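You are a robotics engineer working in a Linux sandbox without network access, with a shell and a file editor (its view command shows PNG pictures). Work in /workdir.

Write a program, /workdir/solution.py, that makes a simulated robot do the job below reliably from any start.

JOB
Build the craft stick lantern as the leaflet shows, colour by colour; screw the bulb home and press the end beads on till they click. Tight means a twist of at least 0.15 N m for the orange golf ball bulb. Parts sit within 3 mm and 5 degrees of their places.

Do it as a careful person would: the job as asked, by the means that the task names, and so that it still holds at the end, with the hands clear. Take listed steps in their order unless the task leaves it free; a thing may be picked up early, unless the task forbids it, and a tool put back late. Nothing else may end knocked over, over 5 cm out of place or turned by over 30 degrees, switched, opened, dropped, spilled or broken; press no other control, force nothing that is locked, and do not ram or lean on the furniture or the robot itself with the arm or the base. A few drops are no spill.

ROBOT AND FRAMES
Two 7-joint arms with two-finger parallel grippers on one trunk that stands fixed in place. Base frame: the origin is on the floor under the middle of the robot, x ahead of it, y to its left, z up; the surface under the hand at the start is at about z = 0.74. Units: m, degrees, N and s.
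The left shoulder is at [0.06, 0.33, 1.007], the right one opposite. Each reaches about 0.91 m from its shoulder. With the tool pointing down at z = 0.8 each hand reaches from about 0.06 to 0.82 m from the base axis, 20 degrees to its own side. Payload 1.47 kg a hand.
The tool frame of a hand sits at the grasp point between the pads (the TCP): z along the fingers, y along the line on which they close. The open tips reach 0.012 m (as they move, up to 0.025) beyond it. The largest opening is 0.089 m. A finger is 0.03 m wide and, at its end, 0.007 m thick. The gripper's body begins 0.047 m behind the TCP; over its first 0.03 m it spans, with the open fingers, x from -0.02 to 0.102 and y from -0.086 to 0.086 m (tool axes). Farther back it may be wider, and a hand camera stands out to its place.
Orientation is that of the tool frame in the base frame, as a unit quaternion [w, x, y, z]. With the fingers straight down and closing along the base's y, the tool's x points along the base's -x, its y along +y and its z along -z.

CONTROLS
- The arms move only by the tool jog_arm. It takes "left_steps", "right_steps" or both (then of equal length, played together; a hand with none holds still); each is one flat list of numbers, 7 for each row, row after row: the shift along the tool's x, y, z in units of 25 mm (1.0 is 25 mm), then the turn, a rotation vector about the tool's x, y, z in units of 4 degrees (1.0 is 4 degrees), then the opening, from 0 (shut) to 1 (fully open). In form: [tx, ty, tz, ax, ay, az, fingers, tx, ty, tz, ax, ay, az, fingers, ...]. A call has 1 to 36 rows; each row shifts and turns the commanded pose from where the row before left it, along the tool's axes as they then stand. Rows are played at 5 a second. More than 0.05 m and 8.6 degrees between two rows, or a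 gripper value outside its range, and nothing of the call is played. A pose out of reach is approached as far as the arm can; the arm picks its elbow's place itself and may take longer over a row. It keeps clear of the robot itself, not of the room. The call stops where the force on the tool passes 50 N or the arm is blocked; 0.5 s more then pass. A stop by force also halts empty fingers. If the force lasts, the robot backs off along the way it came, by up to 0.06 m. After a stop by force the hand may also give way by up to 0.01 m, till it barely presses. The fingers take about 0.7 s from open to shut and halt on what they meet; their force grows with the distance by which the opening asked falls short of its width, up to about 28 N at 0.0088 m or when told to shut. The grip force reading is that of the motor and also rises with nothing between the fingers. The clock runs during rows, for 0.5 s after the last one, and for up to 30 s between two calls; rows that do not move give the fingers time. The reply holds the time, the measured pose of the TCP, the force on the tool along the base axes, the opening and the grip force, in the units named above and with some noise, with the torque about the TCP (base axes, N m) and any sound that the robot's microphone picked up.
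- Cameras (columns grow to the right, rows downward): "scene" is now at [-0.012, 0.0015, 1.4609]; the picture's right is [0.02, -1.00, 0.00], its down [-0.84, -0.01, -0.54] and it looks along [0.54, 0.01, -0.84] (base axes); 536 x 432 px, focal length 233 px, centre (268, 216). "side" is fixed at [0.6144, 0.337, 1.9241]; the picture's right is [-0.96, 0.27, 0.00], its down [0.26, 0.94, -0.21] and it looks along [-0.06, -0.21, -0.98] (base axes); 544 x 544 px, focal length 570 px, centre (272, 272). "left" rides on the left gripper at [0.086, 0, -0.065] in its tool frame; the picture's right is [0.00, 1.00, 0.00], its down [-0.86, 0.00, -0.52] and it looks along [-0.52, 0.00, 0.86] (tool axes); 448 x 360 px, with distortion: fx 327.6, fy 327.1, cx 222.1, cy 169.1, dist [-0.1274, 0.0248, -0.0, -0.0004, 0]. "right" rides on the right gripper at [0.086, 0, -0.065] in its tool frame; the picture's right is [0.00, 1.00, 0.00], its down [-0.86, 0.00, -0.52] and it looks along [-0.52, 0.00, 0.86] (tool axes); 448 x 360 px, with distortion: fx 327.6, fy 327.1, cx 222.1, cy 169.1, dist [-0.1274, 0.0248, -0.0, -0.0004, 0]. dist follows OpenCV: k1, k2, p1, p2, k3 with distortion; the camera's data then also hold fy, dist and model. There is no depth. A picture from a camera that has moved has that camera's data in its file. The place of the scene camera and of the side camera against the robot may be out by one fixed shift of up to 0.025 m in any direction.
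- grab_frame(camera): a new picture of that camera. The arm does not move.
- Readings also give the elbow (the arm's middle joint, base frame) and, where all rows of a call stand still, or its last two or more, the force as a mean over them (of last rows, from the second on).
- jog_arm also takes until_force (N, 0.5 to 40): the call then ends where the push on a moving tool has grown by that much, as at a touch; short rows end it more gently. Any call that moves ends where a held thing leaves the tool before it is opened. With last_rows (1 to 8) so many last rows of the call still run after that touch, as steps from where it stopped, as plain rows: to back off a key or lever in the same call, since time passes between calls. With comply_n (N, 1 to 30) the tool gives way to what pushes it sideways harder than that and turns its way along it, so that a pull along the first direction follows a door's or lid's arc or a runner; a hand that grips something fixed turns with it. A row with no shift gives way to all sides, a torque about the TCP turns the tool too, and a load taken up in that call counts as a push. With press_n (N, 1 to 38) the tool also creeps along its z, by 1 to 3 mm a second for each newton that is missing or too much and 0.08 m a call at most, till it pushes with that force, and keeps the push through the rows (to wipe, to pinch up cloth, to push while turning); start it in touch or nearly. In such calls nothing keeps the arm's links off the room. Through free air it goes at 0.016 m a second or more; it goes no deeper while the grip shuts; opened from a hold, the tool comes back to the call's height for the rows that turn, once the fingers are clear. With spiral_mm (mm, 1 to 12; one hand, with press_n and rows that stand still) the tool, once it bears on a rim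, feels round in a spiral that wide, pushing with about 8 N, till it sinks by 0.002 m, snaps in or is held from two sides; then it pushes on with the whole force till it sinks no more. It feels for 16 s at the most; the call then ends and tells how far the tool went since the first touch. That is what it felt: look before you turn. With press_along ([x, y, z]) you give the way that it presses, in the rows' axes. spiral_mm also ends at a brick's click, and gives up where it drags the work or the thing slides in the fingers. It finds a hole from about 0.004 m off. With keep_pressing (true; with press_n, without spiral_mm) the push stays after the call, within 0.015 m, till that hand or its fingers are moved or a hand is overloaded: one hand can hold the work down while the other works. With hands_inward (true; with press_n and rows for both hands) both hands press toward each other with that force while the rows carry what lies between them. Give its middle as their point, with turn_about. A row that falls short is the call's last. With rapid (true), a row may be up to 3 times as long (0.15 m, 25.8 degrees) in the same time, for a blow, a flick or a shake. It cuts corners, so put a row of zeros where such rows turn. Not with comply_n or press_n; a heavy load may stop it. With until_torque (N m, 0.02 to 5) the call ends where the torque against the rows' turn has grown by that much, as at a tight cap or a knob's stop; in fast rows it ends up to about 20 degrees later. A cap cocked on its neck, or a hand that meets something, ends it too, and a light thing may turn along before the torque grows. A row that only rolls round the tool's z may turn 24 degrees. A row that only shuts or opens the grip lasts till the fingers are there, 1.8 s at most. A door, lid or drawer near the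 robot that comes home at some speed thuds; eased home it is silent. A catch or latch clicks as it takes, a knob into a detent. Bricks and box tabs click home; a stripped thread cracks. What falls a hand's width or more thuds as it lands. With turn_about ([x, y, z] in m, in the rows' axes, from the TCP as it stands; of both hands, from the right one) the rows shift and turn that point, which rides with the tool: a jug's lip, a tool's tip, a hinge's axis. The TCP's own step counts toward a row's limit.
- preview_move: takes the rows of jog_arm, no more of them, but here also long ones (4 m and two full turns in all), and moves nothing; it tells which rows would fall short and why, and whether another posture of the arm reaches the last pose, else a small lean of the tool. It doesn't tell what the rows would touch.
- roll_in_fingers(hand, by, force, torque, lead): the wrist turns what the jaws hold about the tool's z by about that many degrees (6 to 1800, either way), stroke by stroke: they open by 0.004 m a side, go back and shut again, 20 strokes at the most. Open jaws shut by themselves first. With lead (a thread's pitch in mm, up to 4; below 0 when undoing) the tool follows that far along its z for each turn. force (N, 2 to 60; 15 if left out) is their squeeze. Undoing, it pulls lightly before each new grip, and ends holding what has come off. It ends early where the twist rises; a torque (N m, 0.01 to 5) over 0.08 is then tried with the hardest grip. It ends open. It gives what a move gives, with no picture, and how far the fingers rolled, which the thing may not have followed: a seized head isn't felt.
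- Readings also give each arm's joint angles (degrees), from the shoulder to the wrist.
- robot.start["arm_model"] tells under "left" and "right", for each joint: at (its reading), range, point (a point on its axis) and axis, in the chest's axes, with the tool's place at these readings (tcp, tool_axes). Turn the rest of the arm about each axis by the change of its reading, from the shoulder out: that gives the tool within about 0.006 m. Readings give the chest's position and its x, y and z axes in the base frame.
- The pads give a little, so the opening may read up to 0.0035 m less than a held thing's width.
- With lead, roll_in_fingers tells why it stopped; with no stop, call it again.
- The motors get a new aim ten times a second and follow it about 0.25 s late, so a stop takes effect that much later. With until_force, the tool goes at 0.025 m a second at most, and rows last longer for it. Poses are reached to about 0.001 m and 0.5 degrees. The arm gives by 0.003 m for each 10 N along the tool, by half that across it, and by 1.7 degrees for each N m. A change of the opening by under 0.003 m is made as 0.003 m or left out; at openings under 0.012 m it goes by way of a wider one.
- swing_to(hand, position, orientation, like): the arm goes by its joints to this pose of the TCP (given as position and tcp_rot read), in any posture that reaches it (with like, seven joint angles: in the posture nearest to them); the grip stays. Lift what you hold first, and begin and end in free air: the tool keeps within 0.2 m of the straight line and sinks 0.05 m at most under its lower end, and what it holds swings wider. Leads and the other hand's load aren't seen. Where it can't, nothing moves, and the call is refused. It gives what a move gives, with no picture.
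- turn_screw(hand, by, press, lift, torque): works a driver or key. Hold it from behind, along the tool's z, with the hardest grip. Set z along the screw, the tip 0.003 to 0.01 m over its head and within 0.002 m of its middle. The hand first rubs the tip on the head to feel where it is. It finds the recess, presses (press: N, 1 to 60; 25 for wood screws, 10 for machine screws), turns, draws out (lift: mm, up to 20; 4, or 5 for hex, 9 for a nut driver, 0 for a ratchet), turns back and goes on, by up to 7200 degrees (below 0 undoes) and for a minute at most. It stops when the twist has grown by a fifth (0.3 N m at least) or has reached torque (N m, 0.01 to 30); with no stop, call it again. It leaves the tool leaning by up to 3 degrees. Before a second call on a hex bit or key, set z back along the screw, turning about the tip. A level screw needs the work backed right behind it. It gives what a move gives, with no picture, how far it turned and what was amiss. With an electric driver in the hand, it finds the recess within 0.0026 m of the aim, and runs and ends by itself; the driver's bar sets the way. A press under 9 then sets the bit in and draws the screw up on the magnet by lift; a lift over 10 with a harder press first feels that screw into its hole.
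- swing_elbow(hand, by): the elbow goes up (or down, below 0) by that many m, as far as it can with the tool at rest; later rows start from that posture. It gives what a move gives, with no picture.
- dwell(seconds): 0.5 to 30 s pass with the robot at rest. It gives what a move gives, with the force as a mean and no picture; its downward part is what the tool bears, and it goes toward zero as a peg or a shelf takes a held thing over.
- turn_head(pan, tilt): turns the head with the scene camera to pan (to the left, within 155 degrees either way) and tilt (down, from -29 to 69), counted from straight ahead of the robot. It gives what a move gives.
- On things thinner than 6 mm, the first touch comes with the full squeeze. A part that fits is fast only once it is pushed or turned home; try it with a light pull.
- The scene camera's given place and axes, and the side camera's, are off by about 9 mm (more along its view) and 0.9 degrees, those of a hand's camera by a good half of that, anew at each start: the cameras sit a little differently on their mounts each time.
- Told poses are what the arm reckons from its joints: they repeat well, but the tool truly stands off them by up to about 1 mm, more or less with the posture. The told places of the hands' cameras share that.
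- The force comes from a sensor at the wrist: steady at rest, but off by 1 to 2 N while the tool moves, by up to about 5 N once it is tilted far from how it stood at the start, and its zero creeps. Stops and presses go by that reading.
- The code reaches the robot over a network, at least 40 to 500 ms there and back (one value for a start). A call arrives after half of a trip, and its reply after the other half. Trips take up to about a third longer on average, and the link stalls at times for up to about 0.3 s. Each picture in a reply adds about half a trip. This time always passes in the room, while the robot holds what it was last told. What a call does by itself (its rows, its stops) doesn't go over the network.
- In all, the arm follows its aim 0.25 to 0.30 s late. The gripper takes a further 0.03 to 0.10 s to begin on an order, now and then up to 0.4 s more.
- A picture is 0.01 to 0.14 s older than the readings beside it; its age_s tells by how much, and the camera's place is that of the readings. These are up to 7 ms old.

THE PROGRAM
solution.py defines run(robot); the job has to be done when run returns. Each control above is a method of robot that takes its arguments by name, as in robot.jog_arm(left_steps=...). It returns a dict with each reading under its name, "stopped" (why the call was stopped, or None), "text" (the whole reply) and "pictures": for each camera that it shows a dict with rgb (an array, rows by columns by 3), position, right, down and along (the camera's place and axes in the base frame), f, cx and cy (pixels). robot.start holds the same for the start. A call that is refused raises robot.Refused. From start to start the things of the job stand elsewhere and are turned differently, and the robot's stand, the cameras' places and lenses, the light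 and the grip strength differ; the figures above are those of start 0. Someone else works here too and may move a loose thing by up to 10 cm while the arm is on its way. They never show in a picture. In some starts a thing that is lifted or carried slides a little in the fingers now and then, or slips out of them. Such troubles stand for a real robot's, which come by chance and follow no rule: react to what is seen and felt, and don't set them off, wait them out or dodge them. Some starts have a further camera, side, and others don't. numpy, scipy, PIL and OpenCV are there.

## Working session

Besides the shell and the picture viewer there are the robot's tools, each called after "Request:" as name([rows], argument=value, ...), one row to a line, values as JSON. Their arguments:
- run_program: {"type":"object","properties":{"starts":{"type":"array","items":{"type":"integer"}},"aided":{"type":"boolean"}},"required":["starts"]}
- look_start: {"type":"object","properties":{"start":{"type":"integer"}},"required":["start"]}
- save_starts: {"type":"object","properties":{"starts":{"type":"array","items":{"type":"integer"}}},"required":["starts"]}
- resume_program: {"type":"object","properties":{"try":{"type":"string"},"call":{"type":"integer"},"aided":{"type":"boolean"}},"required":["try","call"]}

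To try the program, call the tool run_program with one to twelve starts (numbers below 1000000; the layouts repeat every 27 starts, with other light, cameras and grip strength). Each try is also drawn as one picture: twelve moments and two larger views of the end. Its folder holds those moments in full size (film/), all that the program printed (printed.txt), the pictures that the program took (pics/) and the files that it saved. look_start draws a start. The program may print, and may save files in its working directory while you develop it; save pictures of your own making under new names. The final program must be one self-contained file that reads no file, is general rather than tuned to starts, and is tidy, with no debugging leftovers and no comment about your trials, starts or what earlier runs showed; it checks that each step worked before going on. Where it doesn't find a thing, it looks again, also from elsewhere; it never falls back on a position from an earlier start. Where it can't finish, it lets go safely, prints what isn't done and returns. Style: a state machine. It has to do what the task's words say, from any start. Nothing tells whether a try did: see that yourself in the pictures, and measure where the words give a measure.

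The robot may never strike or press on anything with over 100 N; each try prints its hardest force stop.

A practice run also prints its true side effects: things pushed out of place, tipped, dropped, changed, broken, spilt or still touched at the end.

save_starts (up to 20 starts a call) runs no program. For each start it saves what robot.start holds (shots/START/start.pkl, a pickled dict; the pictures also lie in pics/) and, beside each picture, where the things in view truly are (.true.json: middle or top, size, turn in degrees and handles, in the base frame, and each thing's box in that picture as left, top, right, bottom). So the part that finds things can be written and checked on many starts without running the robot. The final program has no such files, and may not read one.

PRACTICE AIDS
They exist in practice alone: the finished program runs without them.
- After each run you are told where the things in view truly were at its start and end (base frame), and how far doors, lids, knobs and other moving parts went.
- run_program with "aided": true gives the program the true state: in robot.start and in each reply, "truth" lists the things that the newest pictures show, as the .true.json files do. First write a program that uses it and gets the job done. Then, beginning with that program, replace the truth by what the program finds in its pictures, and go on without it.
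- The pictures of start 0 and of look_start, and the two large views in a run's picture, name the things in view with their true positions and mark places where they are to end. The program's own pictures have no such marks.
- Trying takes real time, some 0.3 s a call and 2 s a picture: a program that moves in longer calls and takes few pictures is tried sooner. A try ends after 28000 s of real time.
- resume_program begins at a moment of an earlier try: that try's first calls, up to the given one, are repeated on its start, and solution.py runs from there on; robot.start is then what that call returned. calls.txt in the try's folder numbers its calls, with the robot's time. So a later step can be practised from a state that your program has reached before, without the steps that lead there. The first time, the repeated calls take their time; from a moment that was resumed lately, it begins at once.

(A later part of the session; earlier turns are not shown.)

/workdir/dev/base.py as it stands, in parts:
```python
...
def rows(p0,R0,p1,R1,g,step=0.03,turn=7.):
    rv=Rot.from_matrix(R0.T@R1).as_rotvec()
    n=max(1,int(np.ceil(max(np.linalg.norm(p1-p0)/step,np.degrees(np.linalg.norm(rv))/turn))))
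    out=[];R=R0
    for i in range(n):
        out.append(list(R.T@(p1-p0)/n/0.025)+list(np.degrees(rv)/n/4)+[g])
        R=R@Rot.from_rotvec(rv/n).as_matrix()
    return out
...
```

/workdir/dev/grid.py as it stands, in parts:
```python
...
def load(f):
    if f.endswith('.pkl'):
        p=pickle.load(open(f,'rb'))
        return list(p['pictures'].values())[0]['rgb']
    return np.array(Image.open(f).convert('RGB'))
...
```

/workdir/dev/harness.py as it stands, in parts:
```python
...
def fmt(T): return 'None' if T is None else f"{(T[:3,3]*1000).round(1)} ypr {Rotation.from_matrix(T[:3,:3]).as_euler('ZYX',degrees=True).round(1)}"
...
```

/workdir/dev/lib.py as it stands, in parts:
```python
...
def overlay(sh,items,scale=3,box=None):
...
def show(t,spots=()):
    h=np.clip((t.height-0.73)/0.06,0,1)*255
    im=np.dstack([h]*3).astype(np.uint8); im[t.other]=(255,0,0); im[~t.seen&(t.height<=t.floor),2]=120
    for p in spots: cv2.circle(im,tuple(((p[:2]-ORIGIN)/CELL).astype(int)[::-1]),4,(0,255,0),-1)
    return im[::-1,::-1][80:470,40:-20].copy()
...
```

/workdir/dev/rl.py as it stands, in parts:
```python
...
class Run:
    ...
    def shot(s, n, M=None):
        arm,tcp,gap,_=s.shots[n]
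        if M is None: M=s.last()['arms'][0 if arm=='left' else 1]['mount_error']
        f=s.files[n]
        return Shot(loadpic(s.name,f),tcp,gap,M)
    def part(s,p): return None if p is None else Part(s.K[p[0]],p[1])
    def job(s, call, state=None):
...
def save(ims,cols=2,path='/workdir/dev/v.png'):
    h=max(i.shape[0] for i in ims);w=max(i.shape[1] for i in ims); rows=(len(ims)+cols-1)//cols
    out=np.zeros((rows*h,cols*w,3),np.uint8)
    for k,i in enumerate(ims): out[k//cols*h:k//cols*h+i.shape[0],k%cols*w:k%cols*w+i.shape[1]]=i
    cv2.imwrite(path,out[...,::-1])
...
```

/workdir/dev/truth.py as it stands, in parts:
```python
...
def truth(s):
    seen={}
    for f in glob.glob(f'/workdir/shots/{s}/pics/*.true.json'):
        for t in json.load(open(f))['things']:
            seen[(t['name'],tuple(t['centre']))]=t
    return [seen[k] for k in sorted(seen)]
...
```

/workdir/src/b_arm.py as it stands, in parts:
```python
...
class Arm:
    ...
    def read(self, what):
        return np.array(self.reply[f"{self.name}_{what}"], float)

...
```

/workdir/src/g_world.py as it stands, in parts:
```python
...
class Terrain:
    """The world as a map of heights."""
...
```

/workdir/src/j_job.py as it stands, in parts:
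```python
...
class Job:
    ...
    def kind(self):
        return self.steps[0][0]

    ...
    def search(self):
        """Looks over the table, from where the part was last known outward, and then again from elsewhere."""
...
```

```bash
cd /workdir && grep -n -E 'REFUSED|out of reach|STOP' runs/020_start0/trace.txt | sed -E 's/ J\[[^]]*\]//; s/T\[[^]]*\]//' | cut -c1-420 | awk 'NR<=30' | cut -c1-400 | sed -E 's/right hand out of reach, approached as far as the arm can://' | head -30
```

```text
93:79 jog_a right=10 until=3 t=149.9 r p[0.3702, 0.2303, 0.776] z[-0.07  0.04 -1.  ] F[-0.1, 0.0, -0.5]  g 0.0444 STOP stopped in row 10 (right hand): the force on the tool changed by as much as was asked; the commanded pose now lies on the row's line, as far along as the tool got
112:94 swing_to REFUSED it found no way there; nothing moved
113:95 jog_a right=16 t=174.0 r p[0.2969, 0.1683, 0.8028] z[ 0.32 -0.24 -0.92] F[0.1, 0.2, -0.3]  g 0.0696 |  row 11 (row 11: the arm would meet the other arm; short by 0.004 m and 4.0 degrees)
114:!! pick the right arm did not get through: out of reach
121:99 swing_to REFUSED it found no way there; nothing moved
122:100 jog_a right=8 t=180.0 r p[0.321, 0.2102, 0.861] z[ 0.45 -0.09 -0.89] F[0.0, 0.1, -0.2]  g 0.0696 |  row 6 (row 6: the arm would meet the other arm; short by 0.01 m and 3.0 degrees)
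123:!! inspect the right arm did not get through: out of reach
129:103 swing_to REFUSED it found no way there; nothing moved
137:111 swing_to REFUSED it found no way there; nothing moved
138:112 jog_a right=16 t=197.0 r p[0.3333, 0.2191, 0.8346] z[ 0.37 -0.29 -0.88] F[-0.2, 0.3, -0.3]  g 0.0696 |  row 11 (row 11: the arm would meet the other arm; short by 0.007 m and 5.0 degrees)
139:!! inspect the right arm did not get through: out of reach
149:119 swing_to REFUSED it found no way there; nothing moved
150:120 jog_a right=16 t=207.0 r p[0.3345, 0.2534, 0.8675] z[ 0.44 -0.11 -0.89] F[0.0, 0.2, -0.4]  g 0.0696 |  row 11 (row 11: the arm would meet the other arm; short by 0.005 m and 4.0 degrees)
151:!! inspect the right arm did not get through: out of reach
163:129 swing_to REFUSED it found no way there; nothing moved
164:130 jog_a right=24 t=223.2 r p[0.3289, 0.2241, 0.8687] z[ 0.55  0.13 -0.83] F[0.1, 0.1, -0.7]  g 0.0696 |  row 22 (row 22: the arm would meet the other arm; short by 0.009 m and 7.0 degrees)
165:!! inspect the right arm did not get through: out of reach
184:143 swing_to REFUSED it found no way there; nothing moved
186:145 jog_a right=2 t=247.7 r p[0.3658, 0.2377, 0.8517] z[ 0.51 -0.32 -0.8 ] F[0.2, 0.2, -0.5]  g 0.0696 |  row 1 (row 1: the arm would meet the other arm; short by 0.015 m and 0.0 degrees)
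187:146 jog_a right=2 t=248.6 r p[0.3658, 0.2377, 0.8517] z[ 0.51 -0.32 -0.8 ] F[0.0, 0.1, -0.5]  g 0.0696 |  row 1 (row 1: the arm would meet the other arm; short by 0.015 m and 0.0 degrees)
188:!! pick the right hand did not get through: out of reach
207:159 swing_to REFUSED it found no way there; nothing moved
208:160 jog_a right=16 t=272.3 r p[0.3682, 0.2357, 0.8493] z[ 0.5  -0.33 -0.8 ] F[0.0, 0.4, -0.4]  g 0.0696 |  row 16 (row 16: the arm would meet the other arm; short by 0.002 m and 5.0 degrees)
210:162 jog_a right=1 t=274.5 r p[0.3676, 0.2375, 0.819] z[ 0.51 -0.33 -0.8 ] F[0.1, 0.2, -0.4]  g 0.0696 |  row 1 (row 1: the arm would meet the other arm; short by 0.003 m and 6.0 degrees)
211:!! pick the right hand did not get through: out of reach
232:177 swing_to REFUSED it found no way there; nothing moved
233:178 jog_a right=12 t=298.2 r p[0.239, 0.3163, 0.7956] z[ 0.16  0.4  -0.9 ] F[0.0, 0.1, -0.4]  g 0.0696 |  row 2 (row 2: the arm would meet the other arm; short by 0.003 m and 4.0 degrees)
234:!! pick the right arm did not get through: out of reach
236:179 jog_a right=2 t=299.1 r p[0.2388, 0.3162, 0.7991] z[ 0.16  0.4  -0.9 ] F[0.0, 0.0, -0.4]  g 0.0696 |  row 1 (row 1: the arm would meet the other arm; short by 0.006 m and 0.0 degrees)
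256:194 swing_to REFUSED it found no way there; nothing moved
```

View /workdir/runs/020_start0/film.png

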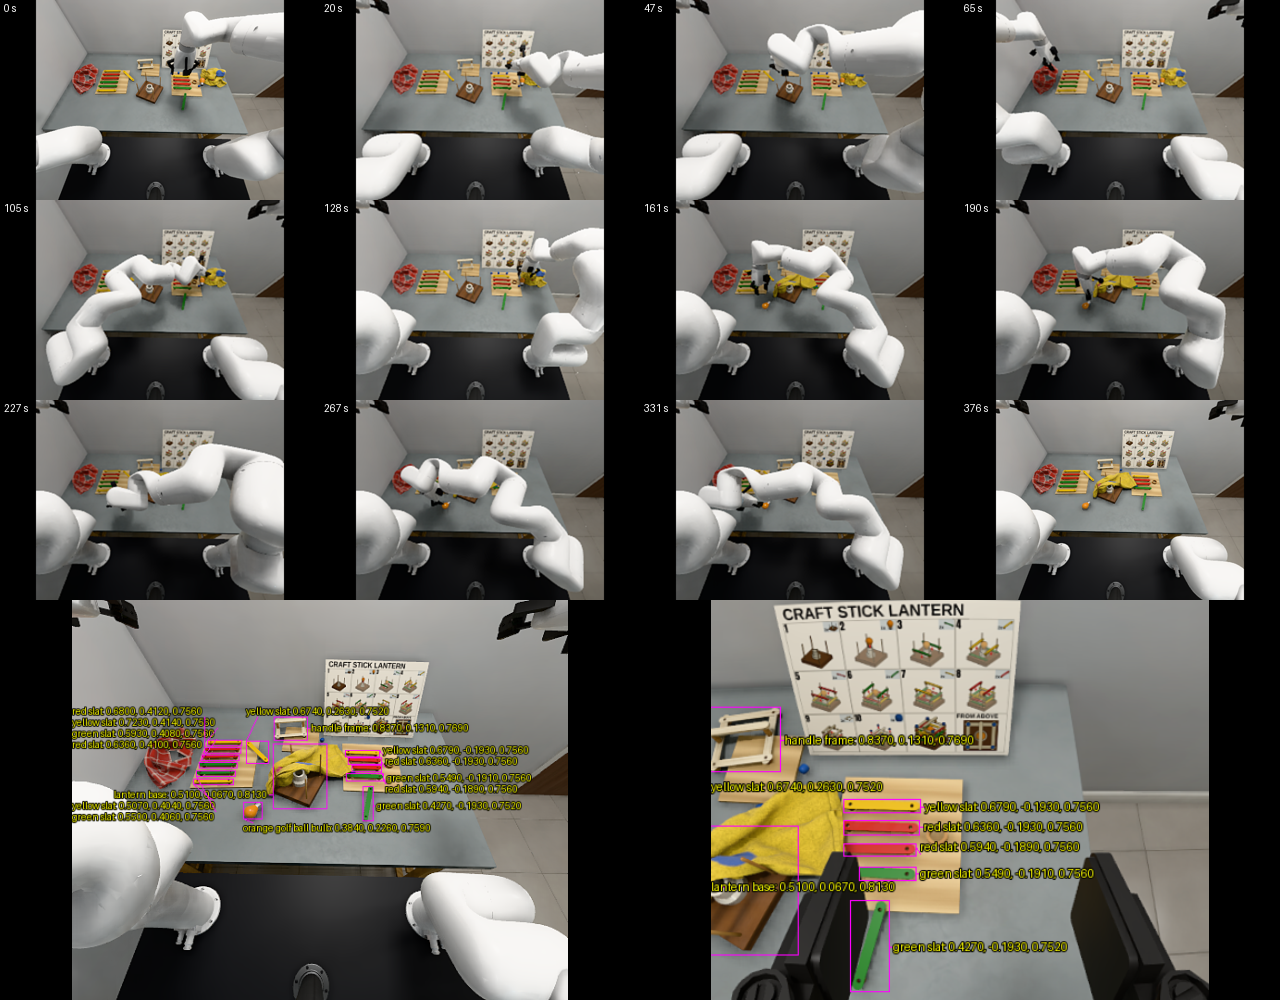

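```bash
cd /workdir/dev && cat > t30.py <<'EOF'
from rl import *
r=Run('020_start0')
print(sorted(r.shots)[:40])
ims=[cv2.resize(r.shot(n).rgb.astype(np.uint8),None,fx=1.3,fy=1.3) for n in (55,63,67,71,75)]
j=r.job(63,'pick'); t=Terrain(j.world)
im=show(t); ims.append(cv2.resize(im[100:280,440:720],None,fx=2,fy=2,interpolation=0))
save(ims,3)
EOF
python t30.py
```

```text
[7, 10, 13, 17, 21, 25, 28, 31, 34, 37, 41, 44, 48, 52, 55, 58, 63, 67, 71, 75, 85, 88, 92, 97, 102, 106, 109, 115, 118, 122, 125, 128, 132, 135, 138, 142, 148, 151, 154, 157]
```

View /workdir/dev/v.png

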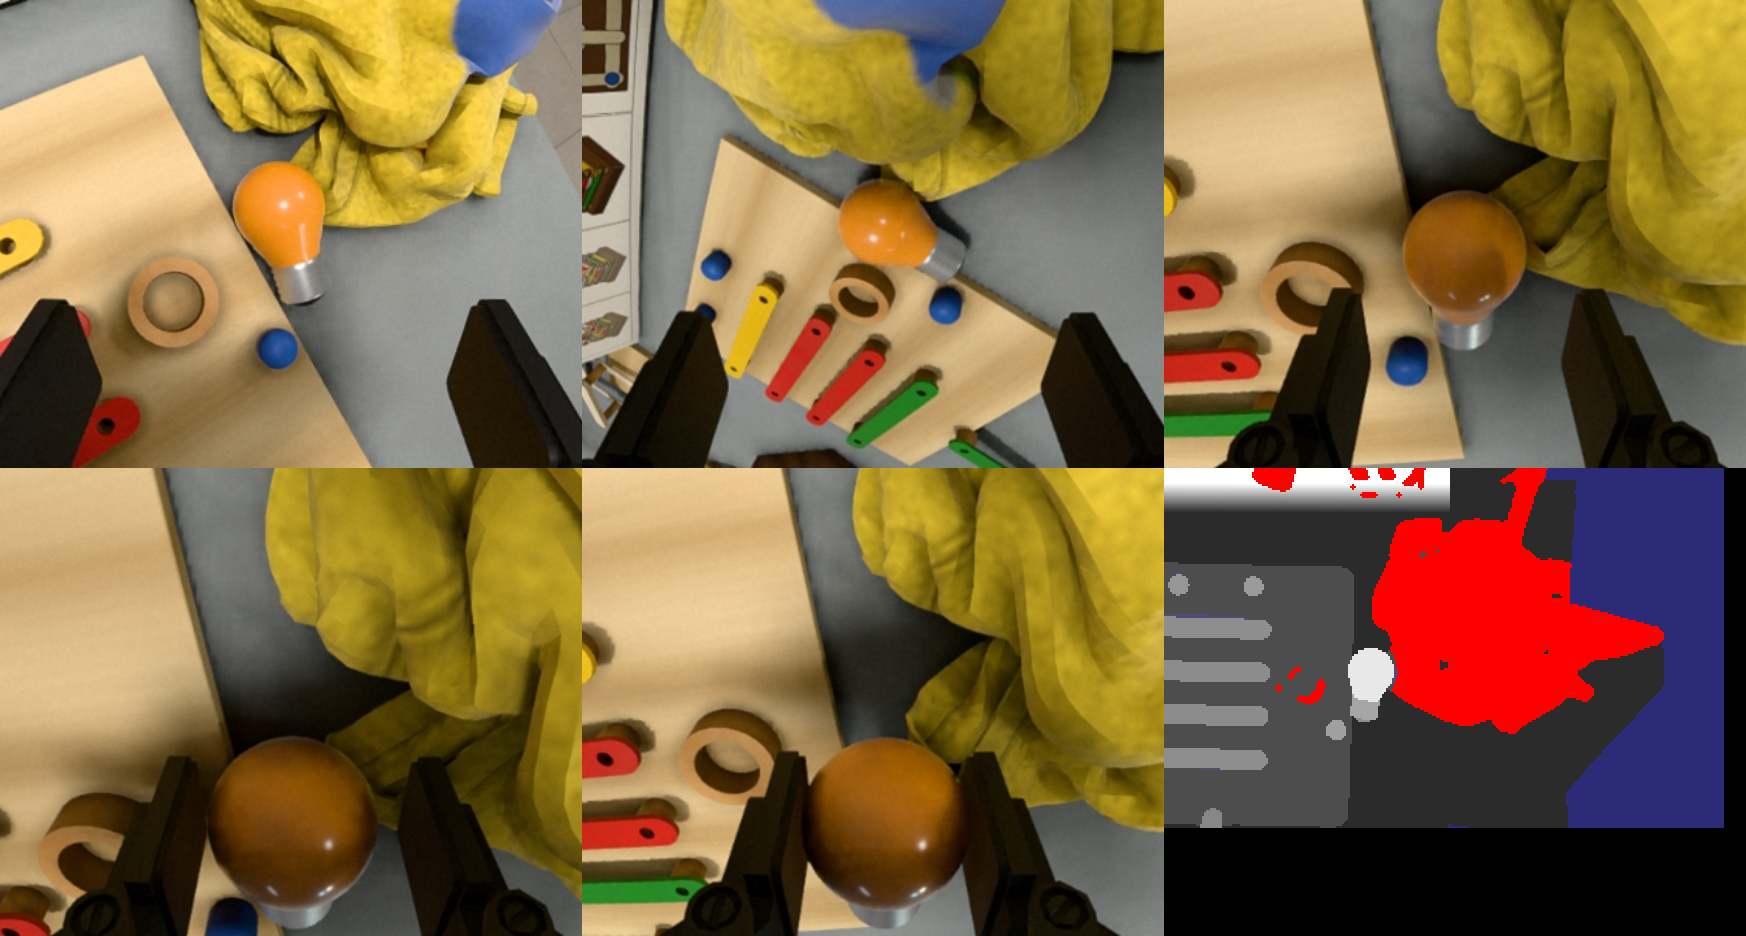

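```bash
cd /workdir/dev && cat truth.py; ls ../shots/11/pics; cat > t30.py <<'EOF'
from rl import *
r=Run('020_start5')
n=[c for c,s,_ in r.snaps if s=='pick'][0]
ns=[k for k in sorted(r.shots) if n-8<=k<=n+14]
print(ns)
ims=[r.shot(k).rgb.astype(np.uint8) for k in ns[-4:]]
from PIL import Image
for s in range(27):
    fs=glob.glob(f'/workdir/shots/{s}/pics/*.true.json')+glob.glob(f'/workdir/shots/{s}/*.true.json')
    if s in (11,25,13,16,18,21,22,2):
        best=None
        for f in fs:
            d=json.load(open(f)); d=d if isinstance(d,list) else d.get('things',d)
            for t in d:
                if 'bulb' in t['name']:
                    b=[v for k,v in t.items() if 'box' in k][0]; a=(b[2]-b[0])*(b[3]-b[1])
                    if best is None or a>best[0]: best=(a,f,b)
        a,f,b=best; im=np.array(Image.open(f.replace('.true.json','.png')).convert('RGB')); w=int(max(b[2]-b[0],b[3]-b[1])*2.2); c=(int((b[0]+b[2])/2),int((b[1]+b[3])/2))
        im=np.pad(im,((w,w),(w,w),(0,0)))[c[1]:c[1]+2*w,c[0]:c[0]+2*w]; im=cv2.resize(im,(360,360),interpolation=cv2.INTER_CUBIC); cv2.putText(im,str(s),(5,25),0,0.9,(255,255,255),2); ims.append(im)
save(ims,4)
EOF
python t30.py
```

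```text
import json,glob
def truth(s):
    seen={}
    for f in glob.glob(f'/workdir/shots/{s}/pics/*.true.json'):
        for t in json.load(open(f))['things']:
            seen[(t['name'],tuple(t['centre']))]=t
    return [seen[k] for k in sorted(seen)]
if __name__=='__main__':
  for s in range(27):
    T=truth(s)
    from collections import Counter
    print(s,dict(Counter(t['name'][:8] for t in T)))
    for t in T:
        if 'slat' not in t['name'] and 'bead' not in t['name']: print('    ',t['name'][:12],t['centre'],t['yaw'],t['tilt'],t['foot_top_z'],{k:v for k,v in t.items() if k not in('name','centre','yaw','tilt','foot_top_z','size','box')} or '')
000_left.json
000_left.png
000_left.true.json
000_right.json
000_right.png
000_right.true.json
000_scene.json
000_scene.png
000_scene.true.json
000_side.json
000_side.png
000_side.true.json
[59, 62, 65, 69, 73, 77]Traceback (most recent call last):
  File "/workdir/dev/t30.py", line 16, in <module>
    b=[v for k,v in t.items() if 'box' in k][0]; a=(b[2]-b[0])*(b[3]-b[1])
      ~~~~~~~~~~~~~~~~~~~~~~~~~~~~~~~~~~~~~~^^^
IndexError: list index out of range
```

View /workdir/dev/v.png

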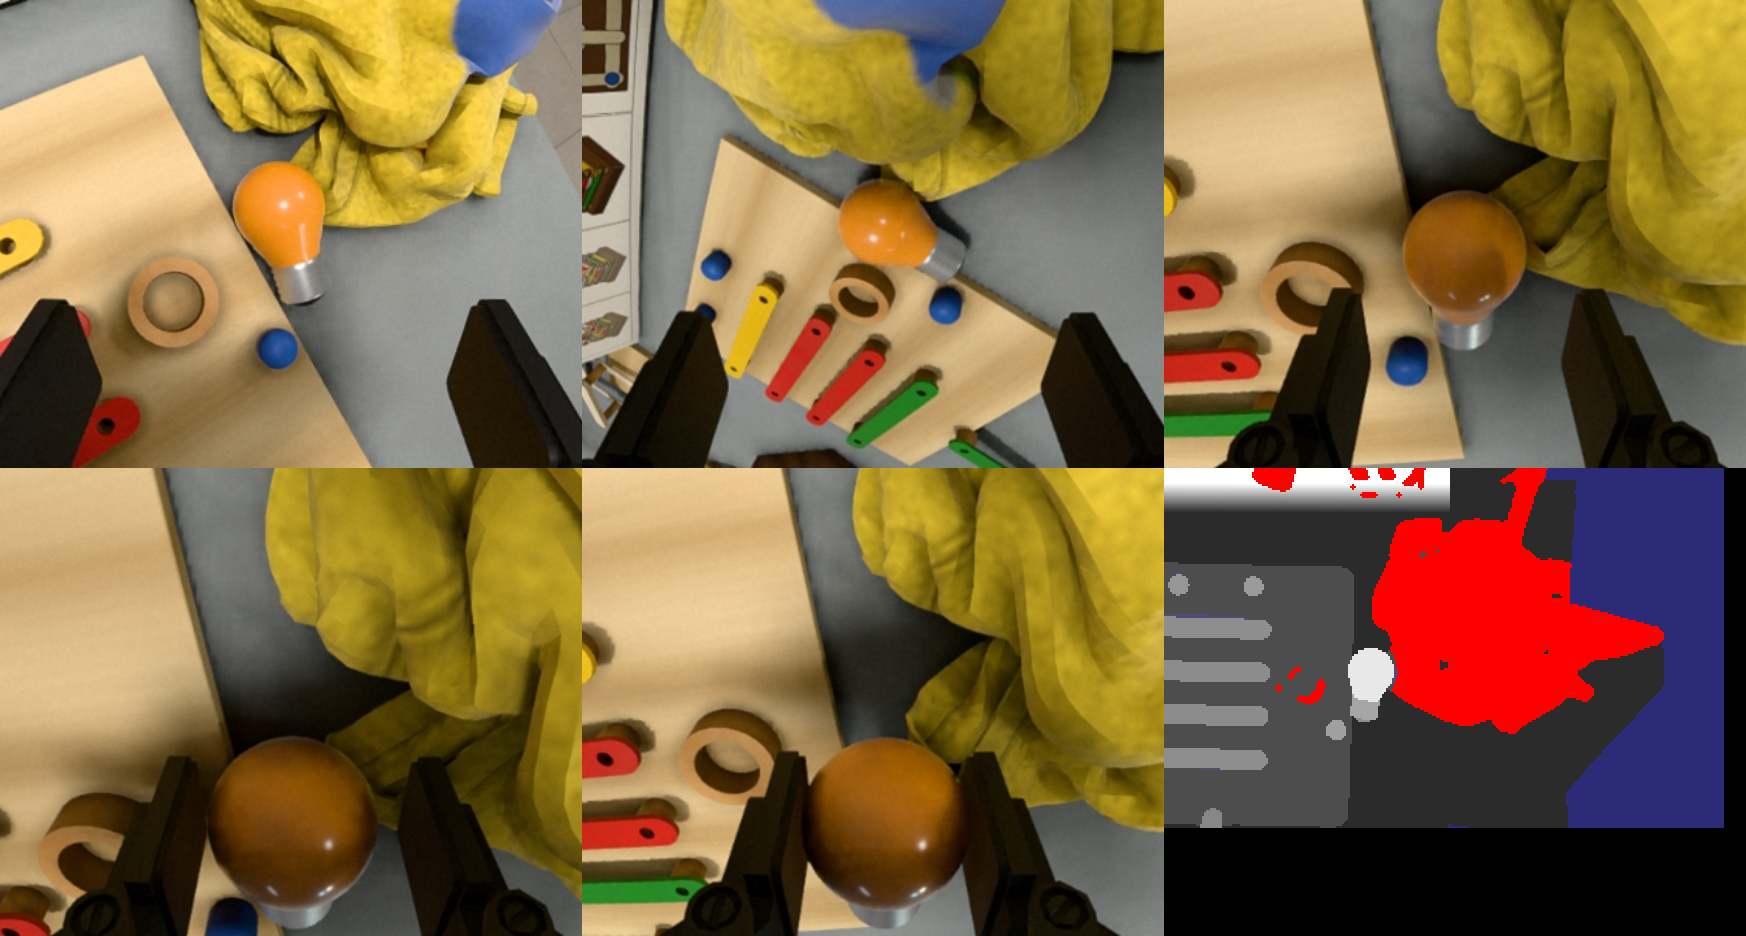

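```bash
cd /workdir/dev && sed -i "s/if 'bulb' in t\['name'\]:/if 'bulb' in t['name'] and 'box' in t:/; s/(11,25,13,16,18,21,22,2)/(11,25,13,16,18,21,22,7)/" t30.py && python t30.py && echo ok
```

```text
[59, 62, 65, 69, 73, 77]
ok
```

View /workdir/dev/v.png

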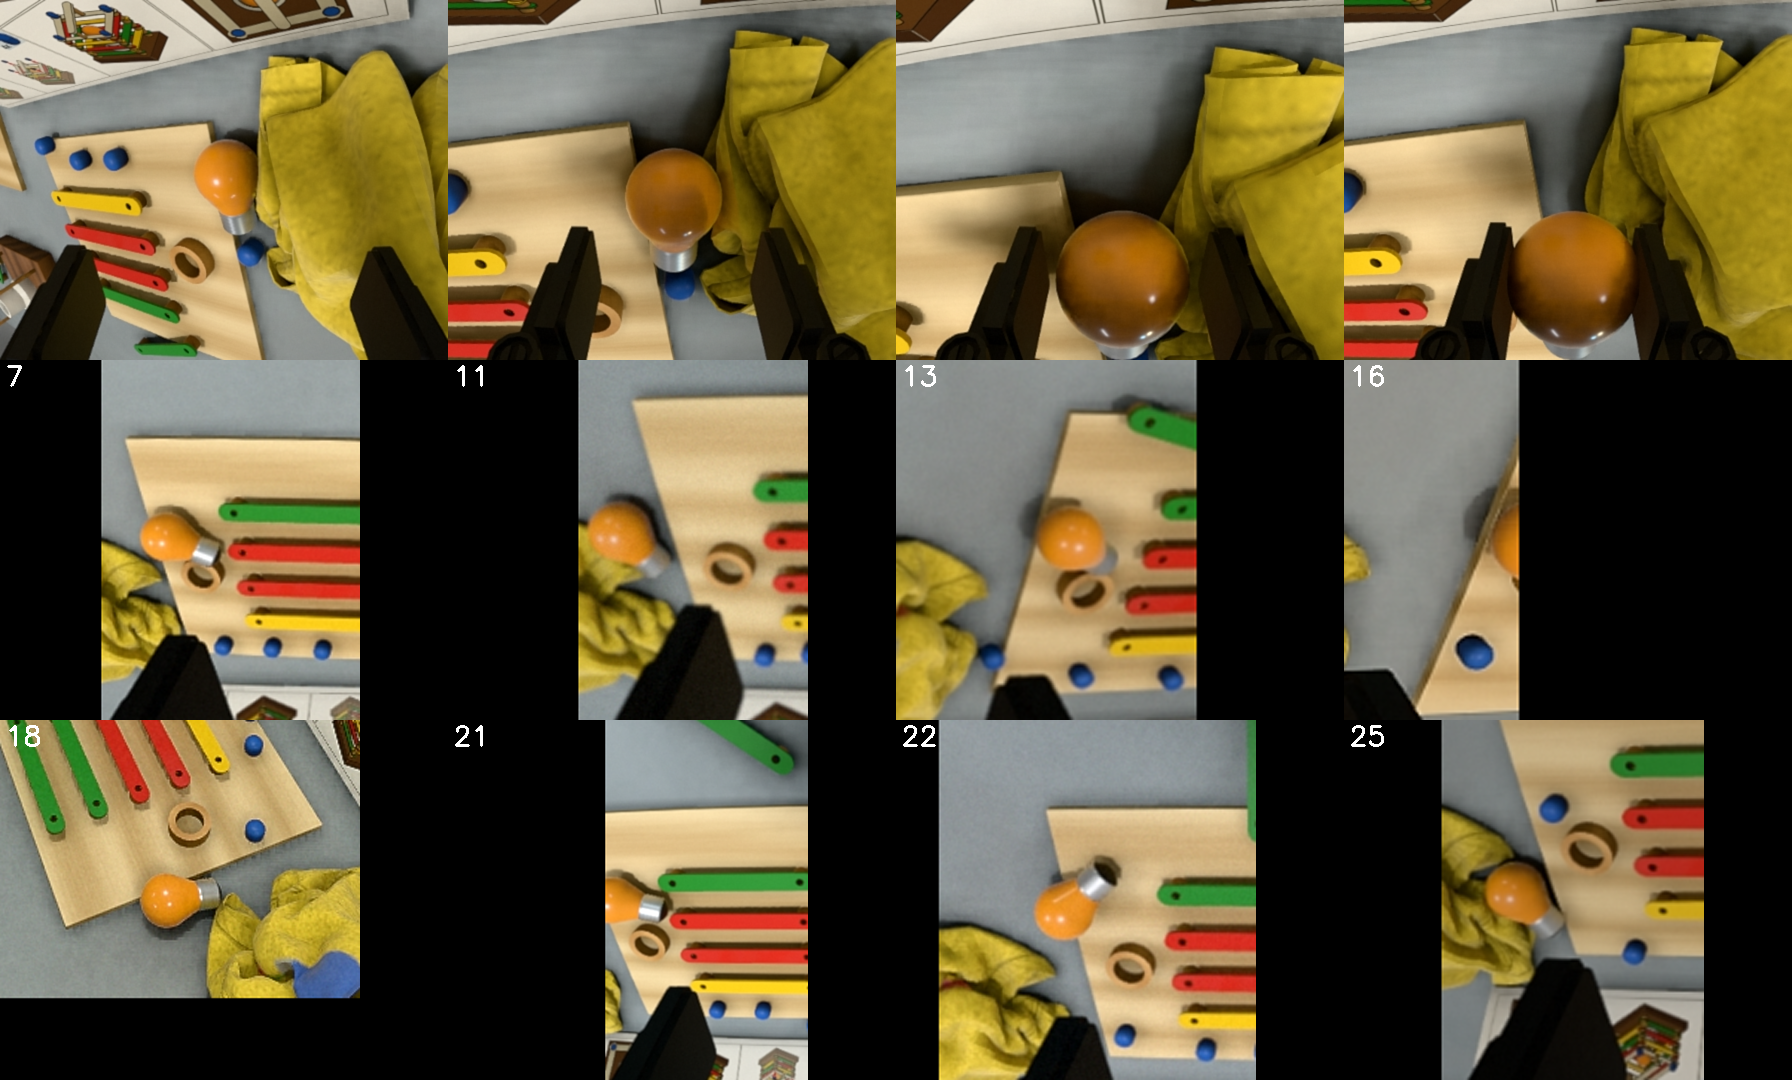

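```bash
cd /workdir/dev && cat > t31.py <<'EOF'
import re,glob,numpy as np
for f in sorted(glob.glob('/workdir/runs/020_start*/trace.txt')):
    L=open(f).read().split('\n'); out=[]; state=None
    for i,l in enumerate(L):
        if l.startswith('=='): state=l.split()[1:3]; rows=[]
        m=re.search(r'F(\[[^]]*\]) T(\[[^]]*\]) g ([\d.]+)',l)
        if m and state and state[0] in('pick','clear_away'): rows.append((eval(m[1]),eval(m[2]),float(m[3])))
        if l.startswith('  held') and state[0]=='pick' and len(rows)>=4:
            d=np.array(rows[-1][1])-rows[-4][1]; df=np.array(rows[-1][0])-rows[-4][0]
            out.append((state[1],d,df,rows[-1][2]))
    b=[o for o in out if o[0]=='bulb']
    print(f.split('/')[3][4:],'bulb',[(o[1].round(2).tolist(),round(o[2][2],1),o[3]) for o in b],'max other',np.abs([o[1] for o in out if o[0]!='bulb'] or [[0,0,0]]).max(0).round(2))
EOF
python t31.py; cat ../runs/020_start5/trace.txt | sed -n '1,200p' | grep -A14 '== pick bulb' | head -16 | sed -E 's/ J\[[^]]*\]//' | cut -c1-170
```

```text
start0 bulb [([0.0, 0.04, -0.1], np.float64(-0.5), 0.0444)] max other [0 0 0]
start12 bulb [([0.06, -0.02, 0.05], np.float64(-0.4), 0.0435), ([-0.01, -0.03, -0.02], np.float64(-0.6), 0.0435)] max other [0.08 0.08 0.02]
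start14 bulb [([-0.03, -0.02, 0.0], np.float64(-0.5), 0.0436)] max other [0.05 0.06 0.01]
start19 bulb [([-0.01, -0.01, 0.0], np.float64(-0.5), 0.0444)] max other [0.04 0.07 0.01]
start2 bulb [([-0.03, 0.04, 0.02], np.float64(-0.6), 0.0435), ([0.0, 0.0, -0.01], np.float64(-0.4), 0.044)] max other [0.07 0.04 0.02]
start23 bulb [([0.01, 0.0, 0.02], np.float64(-0.5), 0.0436)] max other [0.09 0.07 0.06]
start26 bulb [([0.08, 0.02, 0.0], np.float64(0.4), 0.0444)] max other [0.08 0.06 0.03]
start3 bulb [([0.02, 0.02, 0.0], np.float64(-0.5), 0.0441)] max other [0.14 0.08 0.02]
start5 bulb [([0.03, 0.0, 0.0], np.float64(-1.1), 0.0437), ([-0.02, -0.04, 0.0], np.float64(-0.1), 0.0437), ([0.0, -0.01, -0.01], np.float64(-0.4), 0.0437)] max other [0.08 0.07 0.03]
start6 bulb [([-0.01, -0.01, 0.0], np.float64(0.0), 0.0443)] max other [0.04 0.05 0.02]
start7 bulb [([0.0, 0.0, -0.01], np.float64(-0.1), 0.0435)] max other [0.04 0.07 0.03]
start8 bulb [([0.01, 0.0, 0.01], np.float64(-0.4), 0.044)] max other [0.05 0.05 0.04]
== pick bulb call 65 t 121.6 tries 0.5
  pickplan [ 0.719 -0.413  0.762] inf None None False
  pickplan [ 0.719 -0.413  0.762] 16.2 right False [ 0.03 -0.   -1.  ]
66 swing  t=127.8 r p[0.7177, -0.4136, 0.8234] z[ 0.03 -0.   -1.  ] F[-0.5, 0.5, 0.0] T[-0.07, -0.08, -0.01] g 0.0888
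67 jog_a right=1 t=129.8 r p[0.7186, -0.4123, 0.8235] z[ 0.03 -0.   -1.  ] F[-0.4, 0.7, 0.2] T[-0.1, -0.07, 0.0] g 0.057
68 jog_a right=1 t=130.6 r p[0.7187, -0.4124, 0.8235] z[ 0.03 -0.   -1.  ] F[-0.5, 0.6, 0.2] T[-0.09, -0.07, 0.0] g 0.057
69 grab_ camer=right
70 jog_a right=1 t=131.5 r p[0.7183, -0.4125, 0.811] z[ 0.03 -0.   -1.  ] F[-0.3, 0.7, 0.1] T[-0.1, -0.05, 0.0] g 0.057
71 jog_a right=8 until=4 t=133.7 r p[0.7184, -0.4129, 0.7735] z[ 0.03 -0.   -1.  ] F[-0.4, 0.6, 0.7] T[-0.11, -0.07, 0.01] g 0.057
72 jog_a right=1 t=134.6 r p[0.7183, -0.4129, 0.7738] z[ 0.03 -0.   -1.  ] F[-0.3, 0.5, 0.7] T[-0.1, -0.05, 0.0] g 0.057
73 grab_ camer=right
74 jog_a right=1 t=136.5 r p[0.7183, -0.4129, 0.774] z[ 0.03 -0.01 -1.  ] F[-0.3, 0.6, 0.1] T[-0.1, -0.07, 0.01] g 0.0437
75 jog_a right=5 t=138.1 r p[0.7177, -0.4124, 0.8238] z[ 0.03 -0.01 -1.  ] F[-0.4, 0.5, -0.4] T[-0.07, -0.07, 0.0] g 0.0437
76 jog_a right=1 t=138.9 r p[0.7177, -0.4124, 0.8235] z[ 0.03 -0.01 -1.  ] F[-0.3, 0.5, -0.4] T[-0.07, -0.05, 0.0] g 0.0437
77 grab_ camer=right
--
```

```bash
cd /workdir && grep -rh -i "previ" runs/*/trace.txt runs/*/printed.txt 2>/dev/null | cut -c1-330 | awk '!s[substr($0,length($0)-60)]++' | head -8; echo; for s in 2 3 5 6 7 8 12 14 19 23 26; do echo -n "$s: "; grep -c REFUSED runs/020_start$s/trace.txt; done; grep -h -A1 REFUSED runs/020_start{3,8,14,19,23,26,2,6,7}/trace.txt | sed -E 's/T\[[^]]*\]//;s/F\[[^]]*\]//' | cut -c1-330 | head -24
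```

```text
2: 1
3: 0
5: 7
6: 1
7: 1
8: 0
12: 7
14: 0
19: 1
23: 0
26: 0
431 swing_to REFUSED it found no way there; nothing moved
432 jog_a left_=16 t=707.7 l p[0.4299, 0.3498, 1.2997] z[ 0.82 -0.   -0.57]   g 0.0696 J[ 17 -52 -11 128 -18  49  11]
--
679 swing_to REFUSED it found no way there; nothing moved
680 jog_a left_=16 t=1114.3 l p[0.4785, -0.0452, 1.0401] z[ 0.86 -0.5   0.02]   g 0.0147 J[ 34  22  20 141  23 -77  76]
--
152 swing_to REFUSED it found no way there; nothing moved
153 jog_a left_=19 t=293.1 l p[0.7462, 0.2214, 1.4255] z[ 0.99 -0.1   0.06]   g 0.0888 J[-35  17  48  73 -82   6  46]
--
489 swing_to REFUSED it found no way there; nothing moved
490 jog_a right=16 t=755.4 r p[0.5617, 0.0442, 0.8996] z[ 0.12  0.58 -0.8 ]   g 0.0147 J[ -1  25  36 112  30  25  30]
```

```bash
cd /workdir && grep -n -B9 '!! pick the .* did not get through' runs/020_start{2,8}/trace.txt | grep -v grab_ | sed -E 's/ J\[[^]]*\]//; s/T\[[^]]*\]//; s/runs.020_//; s/.trace.txt//' | cut -c1-175 | grep -E 'pickplan|until|part|!!'; grep -n -B12 '!! pick the fingers' runs/020_start6/trace.txt | grep -v grab_ | sed -E 's/ J\[[^]]*\]//; s/T\[[^]]*\]//' | cut -c1-175
```

```text
start2-68-  pickplan [ 0.668 -0.485  0.77 ] inf None None False
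start2-69-  pickplan [ 0.668 -0.485  0.77 ] 11.4 right False [-0.14 -0.   -0.99]
start2-75-65 jog_a right=8 until=4 t=125.7 r p[0.6703, -0.4847, 0.7821] z[-0.14 -0.   -0.99] F[-0.3, 0.4, 0.6]  g 0.0568 STOP stopped in row 8 (right hand): the force on the t
start2:76:!! pick the right hand did not get through: stopped in row 8 (right hand): the force on the tool changed by as much as was asked; the commanded pose now lies on the 
start2-95-  pickplan [ 0.668 -0.485  0.771] 12.3 right False [ 0.22  0.   -0.98]
start2-96-  pickplan [ 0.668 -0.485  0.771] 12.3 right False [ 0.22  0.   -0.98]
start2-102-84 jog_a right=8 until=4 t=157.1 r p[0.6659, -0.4852, 0.7864] z[ 0.22  0.   -0.98] F[-0.5, 0.0, 1.1]  g 0.0568 STOP stopped in row 8 (right hand): the force on the 
start2:103:!! pick the right hand did not get through: stopped in row 8 (right hand): the force on the tool changed by as much as was asked; the commanded pose now lies on the
start8-520-352 jog_a left_=8 until=4 t=611.2 l p[0.5854, 0.2194, 0.7763] z[ 0.06  0.18 -0.98] F[-0.2, -0.8, 0.7]  g 0.0296 STOP stopped in row 8 (left hand): the force on the 
start8:521:!! pick the left hand did not get through: stopped in row 8 (left hand): the force on the tool changed by as much as was asked; the commanded pose now lies on the r
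530-  pickplan [0.546 0.351 0.763] inf None None False
531-  pickplan [0.546 0.351 0.763] 11.0 left False [-0.12  0.01 -0.99]
532-359 swing  t=582.8 l p[0.5498, 0.378, 0.8352] z[-0.12  0.01 -0.99] F[0.3, -0.9, -0.6]  g 0.0699
533-360 jog_a left_=1 t=584.1 l p[0.55, 0.3781, 0.8354] z[-0.12  0.01 -0.99] F[0.6, -0.9, -0.5]  g 0.03
534-361 jog_a left_=1 t=585.0 l p[0.55, 0.3781, 0.8354] z[-0.12  0.01 -0.99] F[0.3, -0.9, -0.4]  g 0.03
536-363 jog_a left_=1 t=586.0 l p[0.5499, 0.3782, 0.8231] z[-0.12  0.01 -0.99] F[0.4, -0.9, -0.7]  g 0.03
537-364 jog_a left_=8 until=4 t=588.3 l p[0.5507, 0.3781, 0.7847] z[-0.12  0.01 -0.99] F[0.3, -0.8, -0.5]  g 0.03
538-365 jog_a left_=1 t=589.1 l p[0.5507, 0.3782, 0.7849] z[-0.12  0.01 -0.99] F[0.3, -0.7, -0.5]  g 0.03
540-367 jog_a left_=1 t=590.6 l p[0.5516, 0.378, 0.7873] z[-0.11  0.01 -0.99] F[0.8, -1.2, 3.9]  g 0.0
541-368 jog_a left_=1 t=592.3 l p[0.5515, 0.3779, 0.7876] z[-0.12  0.01 -0.99] F[0.4, -0.8, -0.5]  g 0.03
542:!! pick the fingers did not close on the green slat as they should
```

```bash
cd /workdir/dev && cat > t30.py <<'EOF'
from rl import *
ims=[]
for name,n in (('020_start2',65),('020_start8',352),('020_start6',364)):
    r=Run(name); ns=sorted(r.shots); k=[i for i,x in enumerate(ns) if x<n][-1]
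    j=r.job(n,'pick'); print(name,fmt(j.part.pose),ns[k-2:k+2])
    for x in ns[k-1:k+2]:
        sh=r.shot(x); ims.append(overlay(sh,[(j.part.kind.model,j.part.pose)],1))
save(ims,3)
EOF
python t30.py
```

```text
020_start2 [ 617.9 -484.9  759.2] ypr [-0.32 78.   -0.68] [56, 59, 63, 69]
020_start8 [588.6 228.  748. ] ypr [96.17 -0.07 -4.71] [340, 343, 350, 356]
020_start6 [547.3 350.5 748.9] ypr [85.9  -0.11 -5.07] [355, 358, 362, 366]
```

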